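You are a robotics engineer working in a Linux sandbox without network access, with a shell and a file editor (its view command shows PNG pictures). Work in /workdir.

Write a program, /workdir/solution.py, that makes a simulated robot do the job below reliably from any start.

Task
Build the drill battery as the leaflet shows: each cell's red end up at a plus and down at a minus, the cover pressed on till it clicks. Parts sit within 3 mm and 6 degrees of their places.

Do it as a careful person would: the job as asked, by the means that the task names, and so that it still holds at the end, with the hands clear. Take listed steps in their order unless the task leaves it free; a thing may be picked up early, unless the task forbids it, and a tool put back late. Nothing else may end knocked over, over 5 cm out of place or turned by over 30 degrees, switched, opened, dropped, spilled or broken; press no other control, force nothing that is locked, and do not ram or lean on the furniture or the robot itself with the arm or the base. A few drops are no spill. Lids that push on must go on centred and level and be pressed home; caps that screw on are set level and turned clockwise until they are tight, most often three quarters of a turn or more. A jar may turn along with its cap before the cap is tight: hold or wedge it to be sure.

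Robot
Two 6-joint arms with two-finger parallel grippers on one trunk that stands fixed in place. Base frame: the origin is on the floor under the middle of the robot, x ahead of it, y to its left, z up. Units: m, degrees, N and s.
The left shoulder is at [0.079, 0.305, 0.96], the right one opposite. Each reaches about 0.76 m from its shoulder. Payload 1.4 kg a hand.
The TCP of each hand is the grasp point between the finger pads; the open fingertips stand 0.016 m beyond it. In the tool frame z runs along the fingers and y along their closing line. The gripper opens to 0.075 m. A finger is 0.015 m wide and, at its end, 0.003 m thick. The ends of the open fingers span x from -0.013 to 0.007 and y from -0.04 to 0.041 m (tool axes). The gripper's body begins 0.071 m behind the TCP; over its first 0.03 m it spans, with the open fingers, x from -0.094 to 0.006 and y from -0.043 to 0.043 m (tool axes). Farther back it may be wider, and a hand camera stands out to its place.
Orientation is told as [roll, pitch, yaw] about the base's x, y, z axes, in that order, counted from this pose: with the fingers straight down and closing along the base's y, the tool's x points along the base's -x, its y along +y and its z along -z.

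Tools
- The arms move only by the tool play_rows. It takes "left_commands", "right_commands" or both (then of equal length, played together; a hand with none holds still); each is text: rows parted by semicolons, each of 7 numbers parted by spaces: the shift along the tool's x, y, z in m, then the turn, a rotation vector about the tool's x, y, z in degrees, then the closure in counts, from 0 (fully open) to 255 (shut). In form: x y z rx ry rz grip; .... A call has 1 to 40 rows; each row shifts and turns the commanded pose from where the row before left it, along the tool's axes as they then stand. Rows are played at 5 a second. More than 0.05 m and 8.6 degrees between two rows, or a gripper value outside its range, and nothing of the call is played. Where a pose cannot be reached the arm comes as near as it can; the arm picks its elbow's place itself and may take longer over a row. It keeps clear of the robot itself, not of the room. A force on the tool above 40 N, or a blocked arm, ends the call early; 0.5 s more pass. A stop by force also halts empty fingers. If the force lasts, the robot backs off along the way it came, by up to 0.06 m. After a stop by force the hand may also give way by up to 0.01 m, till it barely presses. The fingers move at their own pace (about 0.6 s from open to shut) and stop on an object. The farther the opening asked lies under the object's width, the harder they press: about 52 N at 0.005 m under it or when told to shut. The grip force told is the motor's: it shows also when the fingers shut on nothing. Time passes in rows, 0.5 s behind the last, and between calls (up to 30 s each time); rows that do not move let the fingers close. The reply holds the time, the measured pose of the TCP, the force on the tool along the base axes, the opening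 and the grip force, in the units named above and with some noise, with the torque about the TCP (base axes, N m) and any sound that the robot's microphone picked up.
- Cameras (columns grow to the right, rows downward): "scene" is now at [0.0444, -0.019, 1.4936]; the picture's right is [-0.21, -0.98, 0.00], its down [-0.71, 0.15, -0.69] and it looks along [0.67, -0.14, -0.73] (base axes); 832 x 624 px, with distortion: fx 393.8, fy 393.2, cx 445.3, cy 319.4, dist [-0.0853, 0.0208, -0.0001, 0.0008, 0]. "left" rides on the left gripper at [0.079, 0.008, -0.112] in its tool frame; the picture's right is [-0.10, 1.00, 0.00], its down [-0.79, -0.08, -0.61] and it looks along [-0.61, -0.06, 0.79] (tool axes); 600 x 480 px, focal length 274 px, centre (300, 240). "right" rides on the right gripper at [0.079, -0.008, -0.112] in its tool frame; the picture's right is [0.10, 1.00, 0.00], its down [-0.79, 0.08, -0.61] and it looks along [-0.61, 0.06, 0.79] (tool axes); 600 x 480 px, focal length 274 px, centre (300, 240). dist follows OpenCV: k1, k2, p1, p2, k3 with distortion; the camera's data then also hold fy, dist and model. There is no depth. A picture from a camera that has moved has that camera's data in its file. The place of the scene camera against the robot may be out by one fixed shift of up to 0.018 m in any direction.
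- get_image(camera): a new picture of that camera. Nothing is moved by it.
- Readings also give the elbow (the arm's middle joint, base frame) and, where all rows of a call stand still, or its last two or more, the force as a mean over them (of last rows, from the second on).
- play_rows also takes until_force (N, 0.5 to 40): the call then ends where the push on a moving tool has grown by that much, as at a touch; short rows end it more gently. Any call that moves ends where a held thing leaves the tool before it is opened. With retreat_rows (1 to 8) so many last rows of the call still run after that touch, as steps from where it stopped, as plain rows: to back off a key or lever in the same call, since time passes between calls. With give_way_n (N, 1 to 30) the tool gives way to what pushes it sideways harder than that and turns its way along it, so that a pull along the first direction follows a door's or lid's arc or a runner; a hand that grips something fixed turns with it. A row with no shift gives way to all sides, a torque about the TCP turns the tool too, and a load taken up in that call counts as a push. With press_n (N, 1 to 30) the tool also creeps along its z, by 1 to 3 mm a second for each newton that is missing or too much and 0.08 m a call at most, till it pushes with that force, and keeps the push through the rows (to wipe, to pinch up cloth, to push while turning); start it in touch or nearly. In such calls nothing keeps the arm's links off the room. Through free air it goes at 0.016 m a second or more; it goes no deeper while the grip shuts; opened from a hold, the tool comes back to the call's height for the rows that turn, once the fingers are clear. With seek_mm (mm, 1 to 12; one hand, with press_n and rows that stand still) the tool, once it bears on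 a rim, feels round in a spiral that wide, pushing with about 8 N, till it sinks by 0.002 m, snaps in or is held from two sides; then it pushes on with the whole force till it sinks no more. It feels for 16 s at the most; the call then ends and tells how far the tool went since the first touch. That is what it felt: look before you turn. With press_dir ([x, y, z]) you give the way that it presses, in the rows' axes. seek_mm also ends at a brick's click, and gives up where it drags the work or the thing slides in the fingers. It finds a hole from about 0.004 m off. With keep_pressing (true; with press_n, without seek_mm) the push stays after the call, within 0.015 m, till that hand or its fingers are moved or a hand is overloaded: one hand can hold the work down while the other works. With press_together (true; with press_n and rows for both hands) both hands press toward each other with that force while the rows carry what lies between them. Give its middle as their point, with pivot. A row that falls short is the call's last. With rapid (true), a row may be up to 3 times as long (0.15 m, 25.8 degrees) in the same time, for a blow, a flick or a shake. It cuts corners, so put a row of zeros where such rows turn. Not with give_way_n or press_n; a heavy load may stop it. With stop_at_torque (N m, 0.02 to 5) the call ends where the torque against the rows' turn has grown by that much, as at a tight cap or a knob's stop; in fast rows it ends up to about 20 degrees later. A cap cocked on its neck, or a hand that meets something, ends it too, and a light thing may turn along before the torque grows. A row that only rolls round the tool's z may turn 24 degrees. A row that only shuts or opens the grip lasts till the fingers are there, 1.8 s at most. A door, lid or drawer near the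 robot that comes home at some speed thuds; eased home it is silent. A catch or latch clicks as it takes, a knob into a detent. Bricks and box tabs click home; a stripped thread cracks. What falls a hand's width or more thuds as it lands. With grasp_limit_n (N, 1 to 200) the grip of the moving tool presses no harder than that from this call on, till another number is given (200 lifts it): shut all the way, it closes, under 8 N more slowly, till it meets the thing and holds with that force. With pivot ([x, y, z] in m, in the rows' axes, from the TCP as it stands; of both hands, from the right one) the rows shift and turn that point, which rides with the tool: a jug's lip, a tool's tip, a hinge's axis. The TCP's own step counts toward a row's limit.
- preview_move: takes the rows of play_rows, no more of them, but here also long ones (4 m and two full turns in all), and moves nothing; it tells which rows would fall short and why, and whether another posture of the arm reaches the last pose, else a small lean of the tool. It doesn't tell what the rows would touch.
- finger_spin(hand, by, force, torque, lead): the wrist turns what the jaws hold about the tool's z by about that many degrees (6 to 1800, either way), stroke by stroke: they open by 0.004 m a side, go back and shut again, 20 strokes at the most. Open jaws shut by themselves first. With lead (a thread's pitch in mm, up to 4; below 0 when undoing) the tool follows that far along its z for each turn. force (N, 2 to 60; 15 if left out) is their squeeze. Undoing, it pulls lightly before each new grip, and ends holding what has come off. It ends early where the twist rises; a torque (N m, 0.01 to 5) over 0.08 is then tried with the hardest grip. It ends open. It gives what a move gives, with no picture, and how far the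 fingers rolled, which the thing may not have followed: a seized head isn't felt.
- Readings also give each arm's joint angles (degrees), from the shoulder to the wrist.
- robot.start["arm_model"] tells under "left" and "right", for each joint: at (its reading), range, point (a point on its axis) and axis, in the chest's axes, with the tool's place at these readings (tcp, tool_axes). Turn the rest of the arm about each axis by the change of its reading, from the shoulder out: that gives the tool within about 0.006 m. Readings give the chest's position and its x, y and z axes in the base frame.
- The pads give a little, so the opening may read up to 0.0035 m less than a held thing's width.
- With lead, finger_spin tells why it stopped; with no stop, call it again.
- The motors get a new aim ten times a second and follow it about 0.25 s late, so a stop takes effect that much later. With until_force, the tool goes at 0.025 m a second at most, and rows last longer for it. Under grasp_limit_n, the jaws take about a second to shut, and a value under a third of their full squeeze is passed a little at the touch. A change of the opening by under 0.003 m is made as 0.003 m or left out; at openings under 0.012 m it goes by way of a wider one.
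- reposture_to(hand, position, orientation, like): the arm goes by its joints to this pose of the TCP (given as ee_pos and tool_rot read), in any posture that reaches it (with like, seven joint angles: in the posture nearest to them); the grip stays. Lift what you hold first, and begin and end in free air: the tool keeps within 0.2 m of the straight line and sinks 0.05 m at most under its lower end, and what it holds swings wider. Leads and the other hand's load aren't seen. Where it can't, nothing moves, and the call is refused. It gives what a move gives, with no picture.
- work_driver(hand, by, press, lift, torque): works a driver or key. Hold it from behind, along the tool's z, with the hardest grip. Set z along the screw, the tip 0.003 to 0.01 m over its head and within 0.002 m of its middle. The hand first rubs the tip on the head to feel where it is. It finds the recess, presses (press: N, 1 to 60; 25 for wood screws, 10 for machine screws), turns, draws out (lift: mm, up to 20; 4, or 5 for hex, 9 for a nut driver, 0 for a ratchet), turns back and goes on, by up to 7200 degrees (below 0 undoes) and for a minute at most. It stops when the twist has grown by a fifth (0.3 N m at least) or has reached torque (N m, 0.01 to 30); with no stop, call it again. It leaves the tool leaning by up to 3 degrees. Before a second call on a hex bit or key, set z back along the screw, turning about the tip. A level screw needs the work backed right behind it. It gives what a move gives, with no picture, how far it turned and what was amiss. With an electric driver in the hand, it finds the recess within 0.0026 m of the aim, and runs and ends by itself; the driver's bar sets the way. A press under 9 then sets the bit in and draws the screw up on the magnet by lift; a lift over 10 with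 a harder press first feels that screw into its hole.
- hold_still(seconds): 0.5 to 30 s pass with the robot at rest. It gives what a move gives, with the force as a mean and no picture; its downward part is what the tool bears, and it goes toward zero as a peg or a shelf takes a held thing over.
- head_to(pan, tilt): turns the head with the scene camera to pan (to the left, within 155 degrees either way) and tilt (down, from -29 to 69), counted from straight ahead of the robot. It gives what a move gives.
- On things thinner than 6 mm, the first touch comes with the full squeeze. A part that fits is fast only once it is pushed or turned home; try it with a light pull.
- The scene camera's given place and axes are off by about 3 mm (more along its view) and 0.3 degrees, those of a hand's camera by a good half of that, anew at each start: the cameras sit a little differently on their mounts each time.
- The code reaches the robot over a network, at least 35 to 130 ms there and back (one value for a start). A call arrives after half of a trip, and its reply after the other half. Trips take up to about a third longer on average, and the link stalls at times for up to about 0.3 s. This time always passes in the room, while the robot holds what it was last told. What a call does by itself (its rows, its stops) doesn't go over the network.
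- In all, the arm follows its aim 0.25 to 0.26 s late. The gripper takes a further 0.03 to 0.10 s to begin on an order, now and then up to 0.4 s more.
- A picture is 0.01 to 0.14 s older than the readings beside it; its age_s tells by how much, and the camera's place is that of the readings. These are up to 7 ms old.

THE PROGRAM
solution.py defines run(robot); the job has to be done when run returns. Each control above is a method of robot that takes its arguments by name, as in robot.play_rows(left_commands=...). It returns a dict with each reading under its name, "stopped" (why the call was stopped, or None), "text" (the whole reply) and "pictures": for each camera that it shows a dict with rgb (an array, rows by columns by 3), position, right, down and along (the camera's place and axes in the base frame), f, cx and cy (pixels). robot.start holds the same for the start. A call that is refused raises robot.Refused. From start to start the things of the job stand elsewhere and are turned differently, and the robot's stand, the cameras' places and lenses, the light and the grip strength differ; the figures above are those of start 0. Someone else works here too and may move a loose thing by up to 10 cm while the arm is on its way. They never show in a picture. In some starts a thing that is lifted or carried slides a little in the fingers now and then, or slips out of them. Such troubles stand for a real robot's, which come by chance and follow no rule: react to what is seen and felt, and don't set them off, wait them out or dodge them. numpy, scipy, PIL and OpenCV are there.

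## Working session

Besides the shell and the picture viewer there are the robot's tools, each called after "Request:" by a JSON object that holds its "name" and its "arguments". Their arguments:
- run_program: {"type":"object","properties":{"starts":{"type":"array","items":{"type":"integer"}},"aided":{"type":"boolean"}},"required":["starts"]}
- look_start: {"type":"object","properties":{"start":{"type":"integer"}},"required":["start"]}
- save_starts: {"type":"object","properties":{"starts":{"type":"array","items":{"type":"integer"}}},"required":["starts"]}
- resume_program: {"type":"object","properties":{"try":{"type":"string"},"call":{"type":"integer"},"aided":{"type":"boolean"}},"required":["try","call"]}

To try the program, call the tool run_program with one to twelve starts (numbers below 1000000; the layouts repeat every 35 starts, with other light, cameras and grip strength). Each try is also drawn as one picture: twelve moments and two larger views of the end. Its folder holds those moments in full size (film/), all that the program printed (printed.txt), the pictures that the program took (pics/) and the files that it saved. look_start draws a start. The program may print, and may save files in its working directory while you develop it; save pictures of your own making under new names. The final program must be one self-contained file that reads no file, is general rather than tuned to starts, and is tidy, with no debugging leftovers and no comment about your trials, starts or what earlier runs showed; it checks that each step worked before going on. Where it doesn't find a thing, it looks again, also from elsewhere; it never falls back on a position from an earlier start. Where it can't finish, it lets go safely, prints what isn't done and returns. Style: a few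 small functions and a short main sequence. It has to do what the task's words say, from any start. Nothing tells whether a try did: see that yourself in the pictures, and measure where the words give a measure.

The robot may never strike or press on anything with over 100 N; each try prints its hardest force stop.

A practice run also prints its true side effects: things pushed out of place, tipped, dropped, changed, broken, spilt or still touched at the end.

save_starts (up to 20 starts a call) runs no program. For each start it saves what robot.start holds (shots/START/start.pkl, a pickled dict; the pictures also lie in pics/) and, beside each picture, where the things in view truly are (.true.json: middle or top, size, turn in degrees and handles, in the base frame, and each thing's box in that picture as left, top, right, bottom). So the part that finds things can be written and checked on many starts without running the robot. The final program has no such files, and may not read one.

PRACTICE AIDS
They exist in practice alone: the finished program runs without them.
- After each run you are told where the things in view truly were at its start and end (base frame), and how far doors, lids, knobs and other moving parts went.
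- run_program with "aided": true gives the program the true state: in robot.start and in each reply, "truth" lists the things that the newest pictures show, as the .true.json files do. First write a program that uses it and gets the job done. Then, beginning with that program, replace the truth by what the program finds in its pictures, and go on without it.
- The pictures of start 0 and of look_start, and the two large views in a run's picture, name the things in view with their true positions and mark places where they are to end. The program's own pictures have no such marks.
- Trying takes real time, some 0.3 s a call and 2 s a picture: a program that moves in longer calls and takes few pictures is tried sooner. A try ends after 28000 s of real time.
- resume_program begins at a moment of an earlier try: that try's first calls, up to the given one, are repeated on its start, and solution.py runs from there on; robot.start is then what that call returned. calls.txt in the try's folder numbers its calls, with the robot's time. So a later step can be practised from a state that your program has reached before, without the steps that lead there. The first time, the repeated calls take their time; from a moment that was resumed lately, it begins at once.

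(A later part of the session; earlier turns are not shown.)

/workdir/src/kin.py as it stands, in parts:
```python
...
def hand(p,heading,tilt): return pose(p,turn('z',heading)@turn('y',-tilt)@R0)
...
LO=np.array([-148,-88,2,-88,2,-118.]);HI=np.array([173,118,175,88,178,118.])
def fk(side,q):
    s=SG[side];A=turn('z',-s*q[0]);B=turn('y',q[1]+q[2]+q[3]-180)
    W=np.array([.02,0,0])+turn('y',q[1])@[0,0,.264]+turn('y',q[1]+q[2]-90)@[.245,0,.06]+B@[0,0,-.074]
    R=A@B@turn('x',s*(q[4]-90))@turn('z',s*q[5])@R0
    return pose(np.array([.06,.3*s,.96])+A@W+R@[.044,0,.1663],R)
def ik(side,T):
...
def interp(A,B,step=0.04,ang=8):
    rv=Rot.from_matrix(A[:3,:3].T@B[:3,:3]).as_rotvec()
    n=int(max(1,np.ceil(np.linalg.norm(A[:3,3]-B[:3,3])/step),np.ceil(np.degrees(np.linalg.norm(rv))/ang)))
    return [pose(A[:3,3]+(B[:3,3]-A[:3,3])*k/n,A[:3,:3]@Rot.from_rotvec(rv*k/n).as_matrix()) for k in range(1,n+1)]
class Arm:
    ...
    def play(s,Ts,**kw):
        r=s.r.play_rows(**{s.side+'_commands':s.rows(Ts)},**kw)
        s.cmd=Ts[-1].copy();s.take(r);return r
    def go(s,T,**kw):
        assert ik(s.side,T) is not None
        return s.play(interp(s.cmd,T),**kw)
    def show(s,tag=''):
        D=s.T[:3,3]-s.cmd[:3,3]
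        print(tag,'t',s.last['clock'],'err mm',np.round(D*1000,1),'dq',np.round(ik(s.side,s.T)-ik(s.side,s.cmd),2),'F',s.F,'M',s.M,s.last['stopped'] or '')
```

```bash
cd /workdir; cat $(ls -d runs/* | tail -1)/printed.txt | cut -c1-400
```

```text
[  6.3   0.4 103.   76.   89.2   5.8] [  6.2788   0.3698 102.9977  75.9449  89.165    5.7791] [[-0.      0.     -0.0015 -0.0002]
 [-0.      0.     -0.0008 -0.    ]
 [ 0.0015 -0.0008 -0.     -0.0001]
 [ 0.      0.      0.      0.    ]]
{'stopped': None, 'text': 'every row is in reach', 'every row is in reach': '', 'pictures': {}}
right hand would fall short: row 1 (row 1: joint 4 at its end (1 is at the shoulder); short by 0.244 m and 0.0 degrees; no clear posture reaches the last pose from here)
arrive t 2.1 err mm [-13.5  -3.6   0.9] dq [-0.16 -1.31  1.8   1.45 -1.07  1.33] F [-8.6 -4.8 -0.8] M [ 0.05  0.19 -0.02] 
held t 4.6 err mm [-10.4  -2.5   2.3] dq [-0.12 -1.3   1.49  1.06 -0.91  0.97] F [-8.4 -4.2 -0.8] M [ 0.03  0.16 -0.05] 
ax0 [ 442.3 -102.   873.9] t 5.4 err mm [-9.7 -2.   3.9] dq [-0.09 -1.58  1.59  0.84 -0.91  0.89] F [-10.2  -4.7  -1. ] M [ 0.06  0.11 -0.03] 
ax0 [ 445.1 -100.8  874.1] t 6.2 err mm [-8.9 -0.8  4.1] dq [ 0.01 -1.59  1.59  0.55 -0.89  0.88] F [-9.8 -4.7 -0.5] M [ 0.09  0.11 -0.1 ] 
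ax0 [448.2 -99.9 873.6] t 6.9 err mm [-7.8  0.1  3.6] dq [ 0.09 -1.44  1.49  0.31 -0.76  0.96] F [-10.1  -4.2  -0.6] M [ 0.06  0.1  -0.06] 
ax0 [451.3 -98.9 874.6] t 7.7 err mm [-6.7  1.1  4.6] dq [ 0.14 -1.55  1.47  0.04 -0.76  0.91] F [-10.4  -4.9  -1.8] M [ 0.11  0.02 -0.09] 
ax0 [454.  -97.9 874.5] t 8.4 err mm [-6.   2.1  4.5] dq [ 0.22 -1.49  1.43 -0.17 -0.73  0.98] F [-11.3  -4.   -0.8] M [ 0.08  0.04 -0.08] 
ax0 [454.  -97.7 874.5] t 9.2 err mm [-4.   2.3  4.5] dq [ 0.13 -1.05  0.7   0.11 -0.78  0.8 ] F [-8.2 -3.6 -0.4] M [ 0.06  0.03 -0.05] 
ax0 [454.  -97.7 874.6] t 10.0 err mm [-2.   2.3  4.6] dq [ 0.01 -0.64  0.01  0.4  -0.81  0.68] F [-3.9 -1.5  0. ] M [ 0.06  0.06 -0.06] 
ax0 [453.8 -97.3 874.6] t 10.8 err mm [-0.2  2.7  4.6] dq [-0.05 -0.33 -0.5   0.49 -0.84  0.53] F [-0.2  0.2  0.9] M [ 0.08  0.08 -0.05] 
ax0 [453.2 -96.9 874.3] t 11.5 err mm [1.2 3.1 4.3] dq [-0.08  0.11 -1.15  0.81 -0.86  0.5 ] F [4.4 1.9 3.4] M [ 0.06  0.1  -0.05] 
ax0 [450.5 -97.9 872.2] t 12.3 err mm [0.5 2.1 2.2] dq [-0.17  0.45 -1.26  1.07 -0.93  0.32] F [5.1 2.9 1.3] M [ 0.06  0.11 -0.03] 
ax0 [446.9 -99.6 868.8] t 13.0 err mm [-1.1  0.4 -1.2] dq [-0.25  0.8  -1.08  1.25 -0.88  0.26] F [6.6 2.9 2. ] M [0.05 0.15 0.  ] 
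ax0 [ 443.8 -101.   865.9] t 13.8 err mm [-2.2 -1.  -4.1] dq [-0.36  1.16 -1.03  1.43 -0.93  0.16] F [7.4 3.1 1.6] M [-0.01  0.17  0.01] 
ax0 [ 441.1 -102.1  862.9] t 14.6 err mm [-2.9 -2.1 -7.1] dq [-0.45  1.47 -0.83  1.33 -1.   -0.03] F [10.   3.3 -0.4] M [0.04 0.15 0.  ] 
ax0 [ 439.3 -102.3  860.9] t 15.3 err mm [-2.7 -2.3 -9.1] dq [-0.46  1.89 -1.06  1.43 -0.94 -0.13] F [10.4  3.9  0.5] M [0.04 0.15 0.04] 
ax0 [ 436.6 -103.2  858.8] t 16.1 err mm [ -3.4  -3.2 -11.2] dq [-0.53  2.08 -0.86  1.35 -0.97 -0.19] F [10.   4.3  0.1] M [0.03 0.18 0.05] 
ax0 [ 436.7 -102.8  859.6] t 16.9 err mm [ -5.3  -2.8 -10.4] dq [-0.36  1.51 -0.13  0.98 -0.94 -0.13] F [ 6.3  2.9 -1.4] M [ 0.02  0.14 -0.02] 
ax0 [ 436.8 -102.8  859.6] t 17.6 err mm [ -7.2  -2.8 -10.4] dq [-0.24  1.23  0.32  0.92 -0.92 -0.02] F [ 2.6  0.5 -2. ] M [0.03 0.16 0.01] 
ax0 [ 437.  -102.9  859.6] t 18.4 err mm [ -9.   -2.9 -10.4] dq [-0.14  0.76  1.07  0.53 -0.86  0.18] F [-1.4 -1.7 -2.3] M [0.04 0.11 0.  ] 
ax0 [ 437.4 -103.2  859.5] t 19.1 err mm [-10.6  -3.2 -10.5] dq [-0.08  0.42  1.65  0.3  -0.84  0.23] F [-4.8 -1.8 -1.7] M [0.06 0.1  0.  ] 
ax0 [ 442.1 -101.2  864. ] t 19.9 err mm [-7.9 -1.2 -6. ] dq [ 0.    0.03  1.27  0.17 -0.76  0.41] F [-5.2 -3.2 -1.8] M [ 0.07  0.04 -0.01] 
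ax1 [ 443.4 -100.   865. ] t 20.7 err mm [-6.6 -2.  -5. ] dq [-0.16 -0.14  1.32 -0.02 -0.81  0.15] F [-5.4 -2.  -2. ] M [ 0.08  0.04 -0.03] 
ax1 [445.4 -98.2 866.9] t 21.4 err mm [-4.6 -2.2 -3.1] dq [-0.3  -0.25  1.09 -0.07 -0.86 -0.08] F [-6.4 -3.2 -1.4] M [0.07 0.   0.  ] 
ax1 [446.1 -97.2 868.1] t 22.2 err mm [-3.9 -3.2 -1.9] dq [-0.45 -0.48  1.19 -0.15 -0.89 -0.23] F [-7.6 -4.6 -2. ] M [0.07 0.02 0.09] 
ax1 [446.7 -94.4 869.8] t 22.9 err mm [-3.3 -2.4 -0.2] dq [-0.38 -0.75  1.27 -0.36 -0.93 -0.46] F [-9.  -5.5 -2.4] M [0.07 0.03 0.08] 
ax1 [446.9 -92.9 870.5] t 23.7 err mm [-3.1 -2.9  0.5] dq [-0.45 -0.91  1.37 -0.4  -1.   -0.72] F [-7.5 -6.1 -2. ] M [0.14 0.   0.1 ] 
ax1 [447.1 -92.8 870.7] t 24.5 err mm [-2.9 -0.8  0.7] dq [-0.22 -0.74  1.06 -0.36 -0.93 -0.5 ] F [-7.5 -4.6 -2.3] M [ 0.08 -0.01  0.08] 
ax1 [447.4 -93.3 870.7] t 25.2 err mm [-2.6  0.7  0.7] dq [-0.03 -0.52  0.69 -0.2  -0.76 -0.22] F [-3.4 -2.4 -0.9] M [0.11 0.   0.03] 
ax1 [447.8 -94.  870.5] t 26.0 err mm [-2.2  2.   0.5] dq [ 0.1  -0.29  0.36 -0.1  -0.7  -0.  ] F [-3.2 -1.2 -0.7] M [0.07 0.05 0.06] 
ax1 [448.3 -94.7 870.6] t 26.8 err mm [-1.7  3.3  0.6] dq [ 0.22 -0.06 -0.04  0.07 -0.67  0.12] F [-1.  -1.7  0.1] M [0.09 0.06 0.02] 
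ax1 [448.5 -95.  870.6] t 27.5 err mm [-1.5  5.   0.6] dq [ 0.41  0.16 -0.4   0.21 -0.59  0.39] F [1.8 0.2 1.4] M [ 0.04  0.06 -0.03] 
ax1 [448.9 -96.1 870.5] t 28.3 err mm [-1.1  5.9  0.5] dq [ 0.49  0.34 -0.66  0.3  -0.55  0.57] F [2.1 2.5 1. ] M [ 0.1   0.05 -0.09] 
ax1 [449.9 -98.5 870.3] t 29.1 err mm [-0.1  5.5  0.3] dq [ 0.38  0.5  -0.88  0.36 -0.5   0.76] F [3.8 2.5 1.1] M [ 0.06  0.07 -0.07] 
ax1 [ 450.6 -100.   870.1] t 29.8 err mm [0.6 6.  0.1] dq [ 0.4   0.8  -1.32  0.6  -0.47  0.87] F [5.9 4.5 2. ] M [ 0.07  0.1  -0.12] 
ax1 [ 449.1 -102.5  868.1] t 30.6 err mm [-0.9  5.5 -1.9] dq [ 0.47  0.93 -1.1   0.66 -0.39  0.84] F [6.7 5.4 0.5] M [ 0.01  0.09 -0.07] 
ax1 [ 449.  -105.3  867.3] t 31.4 err mm [-1.   4.7 -2.7] dq [ 0.42  1.06 -1.14  0.77 -0.29  0.89] F [5.7 4.3 1.3] M [ 0.06  0.08 -0.05] 
ax1 [ 448.9 -105.3  867.3] t 32.1 err mm [-1.1  2.7 -2.7] dq [ 0.18  0.85 -0.79  0.63 -0.37  0.57] F [3.7 2.  0.2] M [ 0.01  0.05 -0.07] 
ax1 [ 448.7 -104.5  867.4] t 32.9 err mm [-1.3  1.5 -2.6] dq [ 0.05  0.68 -0.55  0.55 -0.43  0.35] F [4.3 2.7 0.7] M [ 0.01  0.06 -0.07] 
ax1 [ 448.2 -103.2  867.3] t 33.6 err mm [-1.8  0.8 -2.7] dq [ 0.    0.52 -0.26  0.43 -0.47  0.2 ] F [2.2 0.9 0.3] M [0.06 0.07 0.  ] 
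ax1 [ 448.  -102.8  867.3] t 34.4 err mm [-2.  -0.8 -2.7] dq [-0.18  0.31  0.07  0.3  -0.52  0.03] F [-0.9 -0.6 -1.7] M [0.06 0.04 0.  ] 
ax1 [ 448.  -102.8  867.2] t 35.2 err mm [-2.  -2.8 -2.8] dq [-0.41  0.11  0.42  0.15 -0.58 -0.2 ] F [-0.1 -0.8 -0.8] M [0.07 0.04 0.04] 
ax2 [ 448.1 -102.7  867.3] t 35.9 err mm [-1.9 -2.7 -4.7] dq [-0.4   0.25  0.64 -0.21 -0.58 -0.19] F [-2.6 -2.9 -1.7] M [ 0.1  -0.02  0.01] 
ax2 [ 448.1 -102.7  867.4] t 36.7 err mm [-1.9 -2.7 -6.6] dq [-0.4   0.35  0.92 -0.59 -0.58 -0.19] F [-3.6 -2.5 -1.4] M [ 0.08 -0.02  0.02] 
ax2 [ 448.1 -102.5  867.6] t 37.5 err mm [-1.9 -2.5 -8.4] dq [-0.38  0.47  1.15 -0.94 -0.59 -0.26] F [-3.2 -2.9 -3.2] M [ 0.11 -0.03  0.02] 
ax2 [ 447.9 -102.3  868.2] t 38.2 err mm [-2.1 -2.3 -9.8] dq [-0.34  0.52  1.4  -1.24 -0.59 -0.23] F [-5.  -3.4 -3.9] M [ 0.09 -0.09  0.07] 
ax2 [ 449.  -101.4  870.6] t 39.0 err mm [-1.  -1.4 -9.4] dq [-0.3   0.6   1.17 -1.3  -0.57 -0.19] F [-4.  -2.5 -3.5] M [ 0.13 -0.09  0.04] 
ax2 [ 448.8 -101.5  870.6] t 39.8 err mm [-1.2 -1.5 -7.4] dq [-0.3   0.55  0.79 -0.76 -0.57 -0.19] F [-2.3 -2.7 -3.1] M [ 0.09 -0.07  0.02] 
ax2 [ 448.8 -101.4  870.6] t 40.5 err mm [-1.2 -1.4 -5.4] dq [-0.29  0.36  0.64 -0.52 -0.57 -0.18] F [-2.3 -1.5 -2.7] M [ 0.04 -0.05  0.05] 
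ax2 [ 448.9 -101.4  870.6] t 41.3 err mm [-1.1 -1.4 -3.4] dq [-0.29  0.28  0.31 -0.1  -0.57 -0.18] F [ 0.5 -0.5 -1. ] M [0.05 0.01 0.03] 
ax2 [ 448.9 -101.3  870.6] t 42.0 err mm [-1.1 -1.3 -1.4] dq [-0.28  0.18  0.    0.3  -0.56 -0.17] F [ 0.7 -0.5 -0.6] M [0.04 0.04 0.02] 
ax2 [ 448.8 -101.3  870.5] t 42.8 err mm [-1.2 -1.3  0.5] dq [-0.28  0.05 -0.24  0.67 -0.56 -0.17] F [ 1.9 -0.3  1.2] M [0.02 0.07 0.  ] 
ax2 [ 448.8 -101.1  870.5] t 43.6 err mm [-1.2 -1.1  2.5] dq [-0.25 -0.04 -0.55  1.08 -0.56 -0.14] F [ 2.2 -0.3  0.9] M [0.   0.12 0.04] 
ax2 [ 449.  -101.   870.4] t 44.3 err mm [-1.  -1.   4.4] dq [-0.25 -0.1  -0.9   1.48 -0.56 -0.14] F [4.  0.6 2.5] M [0.01 0.16 0.03] 
ax2 [ 449.5 -100.7  869.2] t 45.1 err mm [-0.5 -0.7  5.2] dq [-0.25 -0.21 -0.89  1.39 -0.55 -0.14] F [3.6 2.1 2.5] M [-0.03  0.13  0.02] 
ax2 [ 450.3 -100.4  869.3] t 45.9 err mm [ 0.3 -0.4  7.3] dq [-0.25 -0.43 -1.01  1.42 -0.57 -0.25] F [3.8 1.9 2.4] M [-0.03  0.14  0.06] 
ax2 [ 449.9 -100.2  867.7] t 46.6 err mm [-0.1 -0.2  7.7] dq [-0.21 -0.53 -0.95  1.46 -0.55 -0.2 ] F [3.5 1.4 2.6] M [-0.01  0.15  0.02] 
ax2 [ 450.2 -100.1  867.7] t 47.4 err mm [ 0.2 -0.1  5.7] dq [-0.21 -0.42 -0.64  0.94 -0.55 -0.21] F [1.5 0.8 2.3] M [-0.04  0.16  0.09] 
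ax2 [ 450.1 -100.1  867.7] t 48.1 err mm [ 0.1 -0.1  3.7] dq [-0.21 -0.23 -0.5   0.7  -0.55 -0.2 ] F [2.4 0.9 1.1] M [-0.04  0.09  0.01] 
ax2 [ 450.1 -100.1  867.7] t 48.9 err mm [ 0.1 -0.1  1.7] dq [-0.21 -0.11 -0.22  0.31 -0.55 -0.2 ] F [ 1.  -0.6  1. ] M [0.09 0.04 0.05] 
ax2 [ 450.1 -100.1  867.7] t 49.7 err mm [ 0.1 -0.1 -0.3] dq [-0.21  0.01  0.05 -0.08 -0.55 -0.2 ] F [-1.  -1.   0.2] M [ 0.04 -0.03  0.03] 
ax2 [ 450.1 -100.1  867.8] t 50.4 err mm [ 0.1 -0.1 -2.2] dq [-0.21  0.12  0.32 -0.46 -0.55 -0.2 ] F [-2.  -1.8 -1.7] M [ 0.1  -0.04  0.02] 
Traceback (most recent call last):
  File "solution.py", line 72, in run
    A.play(Ts);A.show('dither')
    ~~~~~~^^^^
  File "solution.py", line 48, in play
    r=s.r.play_rows(**{s.side+'_commands':s.rows(Ts)},**kw)
Refused: row 3 steps farther than a row can; nothing moved
```

```bash
cd /workdir; cat src/kin.py > solution.py; cat >> solution.py <<'E'
W=np.array([0.5,1.8,1.4,1.4,0.9,1.0])
def ok(side,T):
    q=ik(side,T)
    return q is not None and np.all(q>LO+3) and np.all(q<HI-3) and q[2]>25
def run(robot):
    T={t['name']:t for t in robot.start['truth']}
    log=[]
    def pic(A,tag):
        r=robot.get_image(camera=A.side);r['tag']=tag;r['T']=A.T;r['q']=A.q;r['side']=A.side;log.append(r)
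    def dither(A,Tt,hi,lo,n):
        q=ik(A.side,Tt)
        Ts=[]
        C=A.cmd
        for i,k in enumerate(np.linspace(hi,lo,n)):
            X=fk(A.side,q+W*k*(-1)**i*np.array([1,1,-1,1,1,1]));Ts+=interp(C,X,0.049,8.5);C=X
        A.play(Ts+[Tt]);A.show('dither %s %s %s'%(hi,lo,n))
    L=Arm(robot,'left');Rr=Arm(robot,'right')
    L.go(hand([0.25,0.4,0.95],0,0));Rr.go(hand([0.25,-0.4,0.95],0,0))
    modes=[(1.5,0.8,6),(2,0.8,8),(2,1,4),(1.3,0.9,4)];k=0
    for A,name,heads in((Rr,'battery case',(-45,0,45,90,125)),(Rr,'battery cover',(-30,20,70,120)),(L,'link board',(-90,-45,0,45,90)),(L,'battery case',(-90,-20,45))):
        c=np.array(T[name]['centre']);top=T[name]['foot_top_z'][1]
        for h in heads:
            d=np.array([np.cos(np.radians(h)),np.sin(np.radians(h)),0])
            for off,tilt,dz in((0.055,0,0.04),(0.03,0,0.035),(0.05,25,0.04)):
                X=hand([*(c+off*d)[:2],top+dz],h,tilt)
                if not ok(A.side,X) or not all(ok(A.side,Y) for Y in interp(A.cmd,X)): print('skip',name,h,off);continue
                A.go(X);dither(A,X,*modes[k%4]);k+=1;pic(A,name)
        if name=='battery cover':A.go(hand([0.25,-0.4,0.95],0,0))
    pickle.dump(log,open('log.pkl','wb'))
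E
```

```text
(no output)
```

Request:
{"name": "run_program", "arguments": {"starts": [18], "aided": true}}

```text
start 18: the program ran to its end; ended at 175 s after 144 calls; force stops 0; side effects: none; picture: runs/005_start18/film.png
truly, at the start (base frame, m): battery case middle [0.384, -0.053, 0.771], turned -85.0 degrees; battery cell middle [0.371, 0.359, 0.761], turned 129.0 degrees; battery cell middle [0.341, 0.225, 0.765], turned 82.0 degrees; battery cell middle [0.333, 0.171, 0.765], turned 82.0 degrees; battery cell middle [0.457, 0.35, 0.761], turned -77.0 degrees; battery cell middle [0.486, 0.177, 0.761], turned 93.0 degrees; battery cell middle [0.414, -0.244, 0.765], turned 89.0 degrees; battery cell middle [0.329, -0.288, 0.761], turned -131.0 degrees; battery cell middle [0.412, -0.354, 0.765], turned 89.0 degrees; battery cell middle [0.474, -0.244, 0.765], turned 89.0 degrees; battery cell middle [0.473, -0.299, 0.765], turned 89.0 degrees; link board middle [0.256, 0.268, 0.765], turned 92.0 degrees; battery cover middle [0.271, -0.092, 0.77], turned 111.0 degrees; cell block middle [0.443, -0.299, 0.748], turned -91.0 degrees; cell block middle [0.371, 0.221, 0.748], turned -98.0 degrees; hand crank middle [0.44, 0.661, 0.79], turned 90.0 degrees
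truly, at the end (base frame, m): battery case middle [0.384, -0.053, 0.771], turned -85.0 degrees; battery cell middle [0.371, 0.359, 0.761], turned 129.0 degrees; battery cell middle [0.341, 0.225, 0.765], turned 82.0 degrees; battery cell middle [0.333, 0.171, 0.765], turned 82.0 degrees; battery cell middle [0.457, 0.35, 0.761], turned -77.0 degrees; battery cell middle [0.486, 0.177, 0.761], turned 93.0 degrees; battery cell middle [0.414, -0.244, 0.765], turned 89.0 degrees; battery cell middle [0.329, -0.288, 0.761], turned -131.0 degrees; battery cell middle [0.412, -0.354, 0.765], turned 89.0 degrees; battery cell middle [0.474, -0.244, 0.765], turned 89.0 degrees; battery cell middle [0.473, -0.299, 0.765], turned 89.0 degrees; link board middle [0.256, 0.268, 0.765], turned 92.0 degrees; battery cover middle [0.271, -0.092, 0.77], turned 111.0 degrees; leaflet middle [0.626, -0.037, 0.873], turned -91.0 degrees; cell block middle [0.371, 0.221, 0.748], turned -98.0 degrees; punch box middle [0.18, -0.59, 0.748], turned -4.0 degrees
dq [ 0.22  0.35 -0.06  0.83 -0.05  0.52] F [ 0.1 -2.3 -0.8] M [0.03 0.09 0.12] 
dither 2 0.8 8 t 112.7 err mm [-5.7  2.3 -2.7] dq [0.05 0.07 0.58 0.44 0.33 0.06] F [-1.3  0.8  0.1] M [ 0.04  0.01 -0.01] 
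dither 2 1 4 t 116.4 err mm [-0.8  0.5 -1.3] dq [-0.14  0.07  0.27 -0.26 -0.18 -0.14] F [-0.9  0.5 -1.9] M [-0.01 -0.06  0.03] 
dither 1.3 0.9 4 t 118.8 err mm [-4.2 -0.4 -0.1] dq [ 0.23  0.38 -0.2   1.02 -0.19  0.43] F [ 1.1 -2.  -1.1] M [0.05 0.12 0.06] 
dither 1.5 0.8 6 t 122.3 err mm [-3.5  1.4 -0.7] dq [ 0.12  0.03 -0.09  0.99  0.43  0.26] F [ 1.4 -1.1  1.4] M [0.05 0.1  0.07] 
dither 2 0.8 8 t 126.9 err mm [-0.1 -0.8 -1.5] dq [ 0.11  0.37 -0.03 -0.16 -0.22 -0.39] F [ 0.3 -0.6  0.1] M [-0.02 -0.01 -0.03] 
dither 2 1 4 t 129.3 err mm [-3.3  1.6 -0.8] dq [-0.24  0.47 -0.12  0.75 -0.02 -0.44] F [ 1.   0.9 -0.6] M [0.   0.09 0.  ] 
dither 1.3 0.9 4 t 132.4 err mm [-3.7  0.6 -1.7] dq [-0.26  0.35 -0.15  0.95 -0.49 -0.45] F [ 1.1  0.1 -0.8] M [ 0.01  0.12 -0.04] 
dither 1.5 0.8 6 t 136.5 err mm [ 0.9  1.  -1.8] dq [ 0.09  0.37 -0.02 -0.48  0.34 -0.41] F [ 1.   0.1 -1.4] M [ 0.04 -0.05  0.  ] 
dither 2 0.8 8 t 139.8 err mm [-3.   2.4 -0. ] dq [-0.43  0.35 -0.27  0.89  0.23 -0.63] F [1.3 0.  1. ] M [0.02 0.07 0.  ] 
dither 2 1 4 t 142.9 err mm [-3.8  0.9  0.3] dq [-0.23 -0.13 -0.16  1.18 -0.17 -0.39] F [0.8 0.  1.2] M [0.   0.11 0.03] 
dither 1.3 0.9 4 t 146.6 err mm [ 0.3  1.4 -0.4] dq [ 0.01  0.15 -0.12 -0.17  0.38 -0.6 ] F [ 0.6 -0.1 -0.9] M [ 0.06 -0.03 -0.03] 
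dither 1.5 0.8 6 t 149.4 err mm [-2.5  1.  -0.2] dq [-0.19  0.3  -0.23  0.69  0.27 -0.49] F [ 2.3  1.1 -0.7] M [0.   0.08 0.01] 
dither 2 0.8 8 t 153.3 err mm [ 1.2  1.2 -0.5] dq [-0.54  0.19 -0.06 -0.49 -0.18 -0.82] F [ 1.2 -0.6 -1.7] M [-0.02 -0.02  0.03] 
skip battery case -90 0.055
skip battery case -90 0.03
dither 2 1 4 t 160.2 err mm [ 0.8  2.3 -3.2] dq [-0.11  0.19  0.3  -0.19  0.44  0.27] F [ 1.9 -1.5 -1.2] M [0.01 0.01 0.  ] 
skip battery case -20 0.055
skip battery case -20 0.03
dither 1.3 0.9 4 t 164.2 err mm [-2.9 -1.  -3.3] dq [ 0.19 -0.35  1.43 -1.31 -0.51 -0.6 ] F [-4.   5.1 -2. ] M [-0.07 -0.05 -0.1 ] 
dither 1.5 0.8 6 t 168.7 err mm [ 1.9 -1.2  3.8] dq [ 0.13 -0.89  0.68 -0.98  0.4  -0.48] F [-3.   0.9  0.8] M [ 0.03 -0.1   0.  ] 
dither 2 0.8 8 t 172.1 err mm [-0.3  3.2 -1.4] dq [-0.18  0.12  0.07  0.38  0.27 -0.18] F [ 5.4 -3.9  1. ] M [0.09 0.04 0.  ] 
dither 2 1 4 t 175.1 err mm [-0.9  2.8 -8.9] dq [-0.2   0.96  0.27 -0.28 -0.09 -0.33] F [ 1.1 -0.7 -1.6] M [-0.06 -0.01  0.02]
```

```bash
cd /workdir; cat $(ls -d runs/* | tail -1)/printed.txt | cut -c1-110 | sort | head -70
```

```text
dither 1.3 0.9 4 t 105.8 err mm [-3.2  2.  -0.6] dq [-0.15  0.44 -0.18  0.85 -0.15  0.55] F [ 1.5 -0.6  0.7] M
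dither 1.3 0.9 4 t 118.8 err mm [-4.2 -0.4 -0.1] dq [ 0.23  0.38 -0.2   1.02 -0.19  0.43] F [ 1.1 -2.  -1.1] M
dither 1.3 0.9 4 t 132.4 err mm [-3.7  0.6 -1.7] dq [-0.26  0.35 -0.15  0.95 -0.49 -0.45] F [ 1.1  0.1 -0.8] M
dither 1.3 0.9 4 t 146.6 err mm [ 0.3  1.4 -0.4] dq [ 0.01  0.15 -0.12 -0.17  0.38 -0.6 ] F [ 0.6 -0.1 -0.9] M
dither 1.3 0.9 4 t 164.2 err mm [-2.9 -1.  -3.3] dq [ 0.19 -0.35  1.43 -1.31 -0.51 -0.6 ] F [-4.   5.1 -2. ] M
dither 1.3 0.9 4 t 17.3 err mm [ 1.  -0.1  1.6] dq [ 0.13 -0.78  0.93 -0.83  0.63  0.33] F [-8.7 -5.2 -0.6] M 
dither 1.3 0.9 4 t 30.2 err mm [ -3.4  -3.2 -10.2] dq [0.15 1.29 0.28 0.08 0.58 0.25] F [ 2.3  2.1 -2.3] M [-0
dither 1.3 0.9 4 t 43.7 err mm [-2.  -1.6 -7.7] dq [ 0.29  1.19 -0.33  0.39  0.8   0.42] F [ 4.9  5.3 -0.8] M 
dither 1.3 0.9 4 t 60.4 err mm [-2.3  2.6 -3.6] dq [ 0.39  0.68  0.09 -0.36 -0.46 -0.11] F [ 0.7  0.8 -1.3] M 
dither 1.3 0.9 4 t 73.2 err mm [-1.4 -2.3 -4.9] dq [ 0.04  0.97 -0.06  0.17  0.36 -0.06] F [ 1.6  0.2 -2. ] M 
dither 1.3 0.9 4 t 86.7 err mm [-1.7 -1.  -3.3] dq [ 0.36  0.71 -0.28  0.5   0.66  0.45] F [1.8 3.3 0.8] M [-0
dither 1.5 0.8 6 t 108.7 err mm [-4.1  1.  -0.6] dq [ 0.22  0.35 -0.06  0.83 -0.05  0.52] F [ 0.1 -2.3 -0.8] M
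dither 1.5 0.8 6 t 122.3 err mm [-3.5  1.4 -0.7] dq [ 0.12  0.03 -0.09  0.99  0.43  0.26] F [ 1.4 -1.1  1.4] M
dither 1.5 0.8 6 t 136.5 err mm [ 0.9  1.  -1.8] dq [ 0.09  0.37 -0.02 -0.48  0.34 -0.41] F [ 1.   0.1 -1.4] M
dither 1.5 0.8 6 t 149.4 err mm [-2.5  1.  -0.2] dq [-0.19  0.3  -0.23  0.69  0.27 -0.49] F [ 2.3  1.1 -0.7] M
dither 1.5 0.8 6 t 168.7 err mm [ 1.9 -1.2  3.8] dq [ 0.13 -0.89  0.68 -0.98  0.4  -0.48] F [-3.   0.9  0.8] M
dither 1.5 0.8 6 t 20.1 err mm [-2.3 -4.7 -9.9] dq [-0.14  1.47 -0.14  0.43  0.56 -0.15] F [ 1.7  0.7 -2.2] M 
dither 1.5 0.8 6 t 33.7 err mm [-2.9 -2.  -8.5] dq [ 0.27  1.15 -0.13  0.41  0.76  0.35] F [ 2.8  4.1 -1.6] M 
dither 1.5 0.8 6 t 47.6 err mm [-1.5  0.4 -0.6] dq [ 0.07 -0.11  0.27 -0.25 -0.29  0.47] F [1.8 1.6 0.9] M [ 0
dither 1.5 0.8 6 t 63.2 err mm [-1.7 -0.2 -2.8] dq [-0.05  0.77 -0.2   0.29 -0.34  0.04] F [ 2.   1.7 -1.6] M 
dither 1.5 0.8 6 t 7.2 err mm [0.2 0.6 0.4] dq [-0.04 -0.01 -0.04 -0.07 -0.26 -0.14] F [ 0.6  0.2 -0.2] M [0.0
dither 1.5 0.8 6 t 76.7 err mm [-1.6  0.3 -2.4] dq [ 0.12  0.72 -0.51  0.68 -0.21 -0.02] F [ 3.5  2.7 -0.3] M 
dither 1.5 0.8 6 t 90.8 err mm [-0.6  1.  -2.3] dq [ 0.01  0.43 -0.06 -0.31 -0.28  0.31] F [ 0.3 -0.2 -1.4] M 
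dither 2 0.8 8 t 10.4 err mm [-4.8 -1.8 -7.7] dq [ 0.05  0.84  0.55  0.01 -0.08  0.05] F [-1.2 -0.1 -2. ] M [-
dither 2 0.8 8 t 112.7 err mm [-5.7  2.3 -2.7] dq [0.05 0.07 0.58 0.44 0.33 0.06] F [-1.3  0.8  0.1] M [ 0.04 
dither 2 0.8 8 t 126.9 err mm [-0.1 -0.8 -1.5] dq [ 0.11  0.37 -0.03 -0.16 -0.22 -0.39] F [ 0.3 -0.6  0.1] M [
dither 2 0.8 8 t 139.8 err mm [-3.   2.4 -0. ] dq [-0.43  0.35 -0.27  0.89  0.23 -0.63] F [1.3 0.  1. ] M [0.0
dither 2 0.8 8 t 153.3 err mm [ 1.2  1.2 -0.5] dq [-0.54  0.19 -0.06 -0.49 -0.18 -0.82] F [ 1.2 -0.6 -1.7] M [
dither 2 0.8 8 t 172.1 err mm [-0.3  3.2 -1.4] dq [-0.18  0.12  0.07  0.38  0.27 -0.18] F [ 5.4 -3.9  1. ] M [
dither 2 0.8 8 t 24.0 err mm [-3.4 -3.  -8.8] dq [-0.1   0.96  0.32  0.12 -0.12 -0.03] F [ 3.   2.6 -1.1] M [-
dither 2 0.8 8 t 38.2 err mm [-2.  -2.1 -4.9] dq [-0.09  0.23  0.76 -0.37 -0.23  0.11] F [-2.5 -4.  -1.9] M [ 
dither 2 0.8 8 t 50.9 err mm [-2.9 -0.5 -5.2] dq [ 0.2   0.79 -0.05  0.15 -0.1   0.4 ] F [-0.8  1.1 -0.8] M [0
dither 2 0.8 8 t 67.1 err mm [-1.8 -1.4 -1.6] dq [-0.01  0.08  0.28  0.08 -0.06  0.07] F [ 0.6  0.8 -0.7] M [ 
dither 2 0.8 8 t 81.2 err mm [-0.2 -1.3 -4. ] dq [ 0.12  0.76 -0.06 -0.04  0.54  0.32] F [ 1.   2.3 -1.2] M [-
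dither 2 0.8 8 t 94.1 err mm [-1.8 -0.4 -3.2] dq [ 0.22  0.71 -0.08  0.04 -0.01  0.32] F [ 1.3  2.4 -0.5] M [-
dither 2 1 4 t 116.4 err mm [-0.8  0.5 -1.3] dq [-0.14  0.07  0.27 -0.26 -0.18 -0.14] F [-0.9  0.5 -1.9] M [-0
dither 2 1 4 t 129.3 err mm [-3.3  1.6 -0.8] dq [-0.24  0.47 -0.12  0.75 -0.02 -0.44] F [ 1.   0.9 -0.6] M [0.
dither 2 1 4 t 13.6 err mm [-3.9 -2.3 -8.2] dq [-0.06  1.    0.28  0.14 -0.24 -0.02] F [ 4.2  3.7 -1.3] M [-0.
dither 2 1 4 t 142.9 err mm [-3.8  0.9  0.3] dq [-0.23 -0.13 -0.16  1.18 -0.17 -0.39] F [0.8 0.  1.2] M [0.   
dither 2 1 4 t 160.2 err mm [ 0.8  2.3 -3.2] dq [-0.11  0.19  0.3  -0.19  0.44  0.27] F [ 1.9 -1.5 -1.2] M [0.
dither 2 1 4 t 175.1 err mm [-0.9  2.8 -8.9] dq [-0.2   0.96  0.27 -0.28 -0.09 -0.33] F [ 1.1 -0.7 -1.6] M [-0
dither 2 1 4 t 27.8 err mm [-2.5 -3.5 -7.1] dq [ 0.08  0.38  1.1  -0.35  0.72  0.38] F [-6.6 -5.6 -2.8] M [-0.
dither 2 1 4 t 40.6 err mm [-3.8 -3.  -9.1] dq [ 0.05  1.16  0.28  0.11 -0.    0.36] F [ 3.   2.8 -1.2] M [-0.
dither 2 1 4 t 54.1 err mm [-2.5 -2.8 -4.3] dq [ 0.11  0.29  0.51 -0.04  0.43  0.24] F [ 0.1  0.  -0.4] M [-0.
dither 2 1 4 t 70.8 err mm [-0.5 -1.  -2.9] dq [ 0.05  0.53 -0.05  0.06  0.34  0.25] F [ 1.7  1.7 -0.7] M [-0.
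dither 2 1 4 t 83.7 err mm [-0.8 -1.6 -4. ] dq [ 0.13  0.98 -0.27  0.28  0.47  0.24] F [ 1.9  3.5 -1.4] M [-0.
dither 2 1 4 t 97.3 err mm [-0.2 -2.3 -1.6] dq [0.07 0.15 0.13 0.14 0.61 0.17] F [-0.6 -0.4 -0.4] M [-0.07 -0.
skip battery case -20 0.03
skip battery case -20 0.055
skip battery case -90 0.03
skip battery case -90 0.055
```

```bash
cd /workdir; cat > mlog.py <<'E'
import cv2,numpy as np,sys,pickle
# mlog.py log out cols scale crop(x0,y0,x1,y1 in upright picture) gamma idx...
log=pickle.load(open(sys.argv[1],'rb'));out,cols,sc=sys.argv[2],int(sys.argv[3]),float(sys.argv[4])
x0,y0,x1,y1=map(int,sys.argv[5].split(','));gam=float(sys.argv[6])
ims=[]
for i in map(int,sys.argv[7:]):
    p=list(log[i]['pictures'].values())[0]
    im=p['rgb'][::-1,::-1,::-1][y0:y1,x0:x1]
    im=(255*(im/255.)**gam).astype(np.uint8)
    im=cv2.resize(im,None,fx=sc,fy=sc,interpolation=cv2.INTER_CUBIC if sc>1 else cv2.INTER_AREA)
    cv2.putText(im,str(i),(5,20),0,0.6,(0,255,255),2)
    ims.append(im)
while len(ims)%cols: ims.append(np.zeros_like(ims[0]))
cv2.imwrite(out,np.vstack([np.hstack(ims[i:i+cols]) for i in range(0,len(ims),cols)]))
E
python3 mlog.py runs/005_start18/log.pkl v/a.png 7 0.55 80,100,520,480 0.7 $(seq 0 46)
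```

```text
(no output)
```

View /workdir/v/a.png

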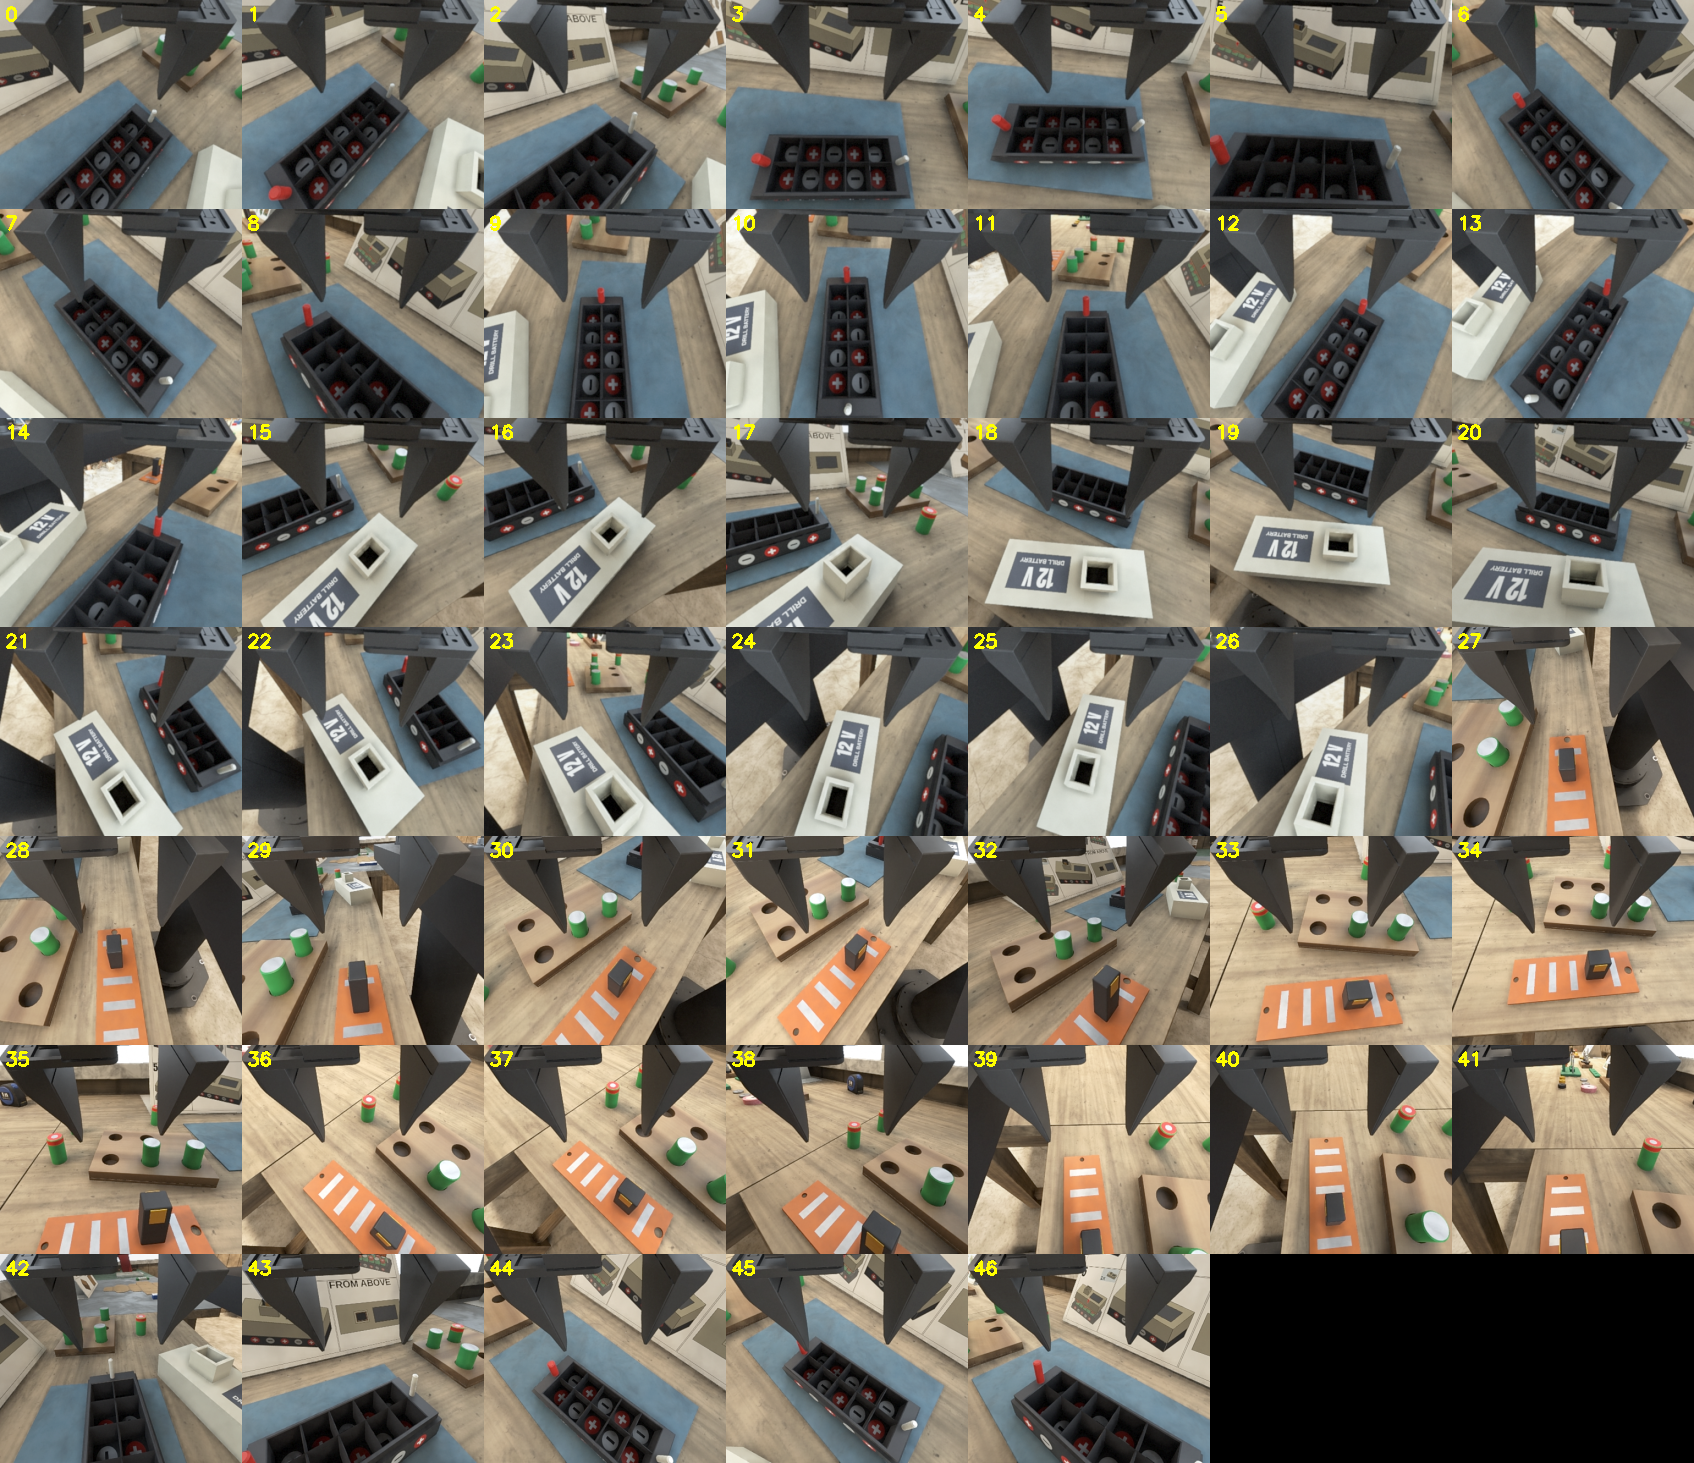

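```bash
cd /workdir; python3 mlog.py runs/005_start18/log.pkl v/a.png 2 2.4 110,230,500,480 0.5 4 8 43 46; python3 mlog.py runs/005_start18/log.pkl v/b.png 2 2.4 110,230,500,480 1 34 32 20 19
```

```text
(no output)
```

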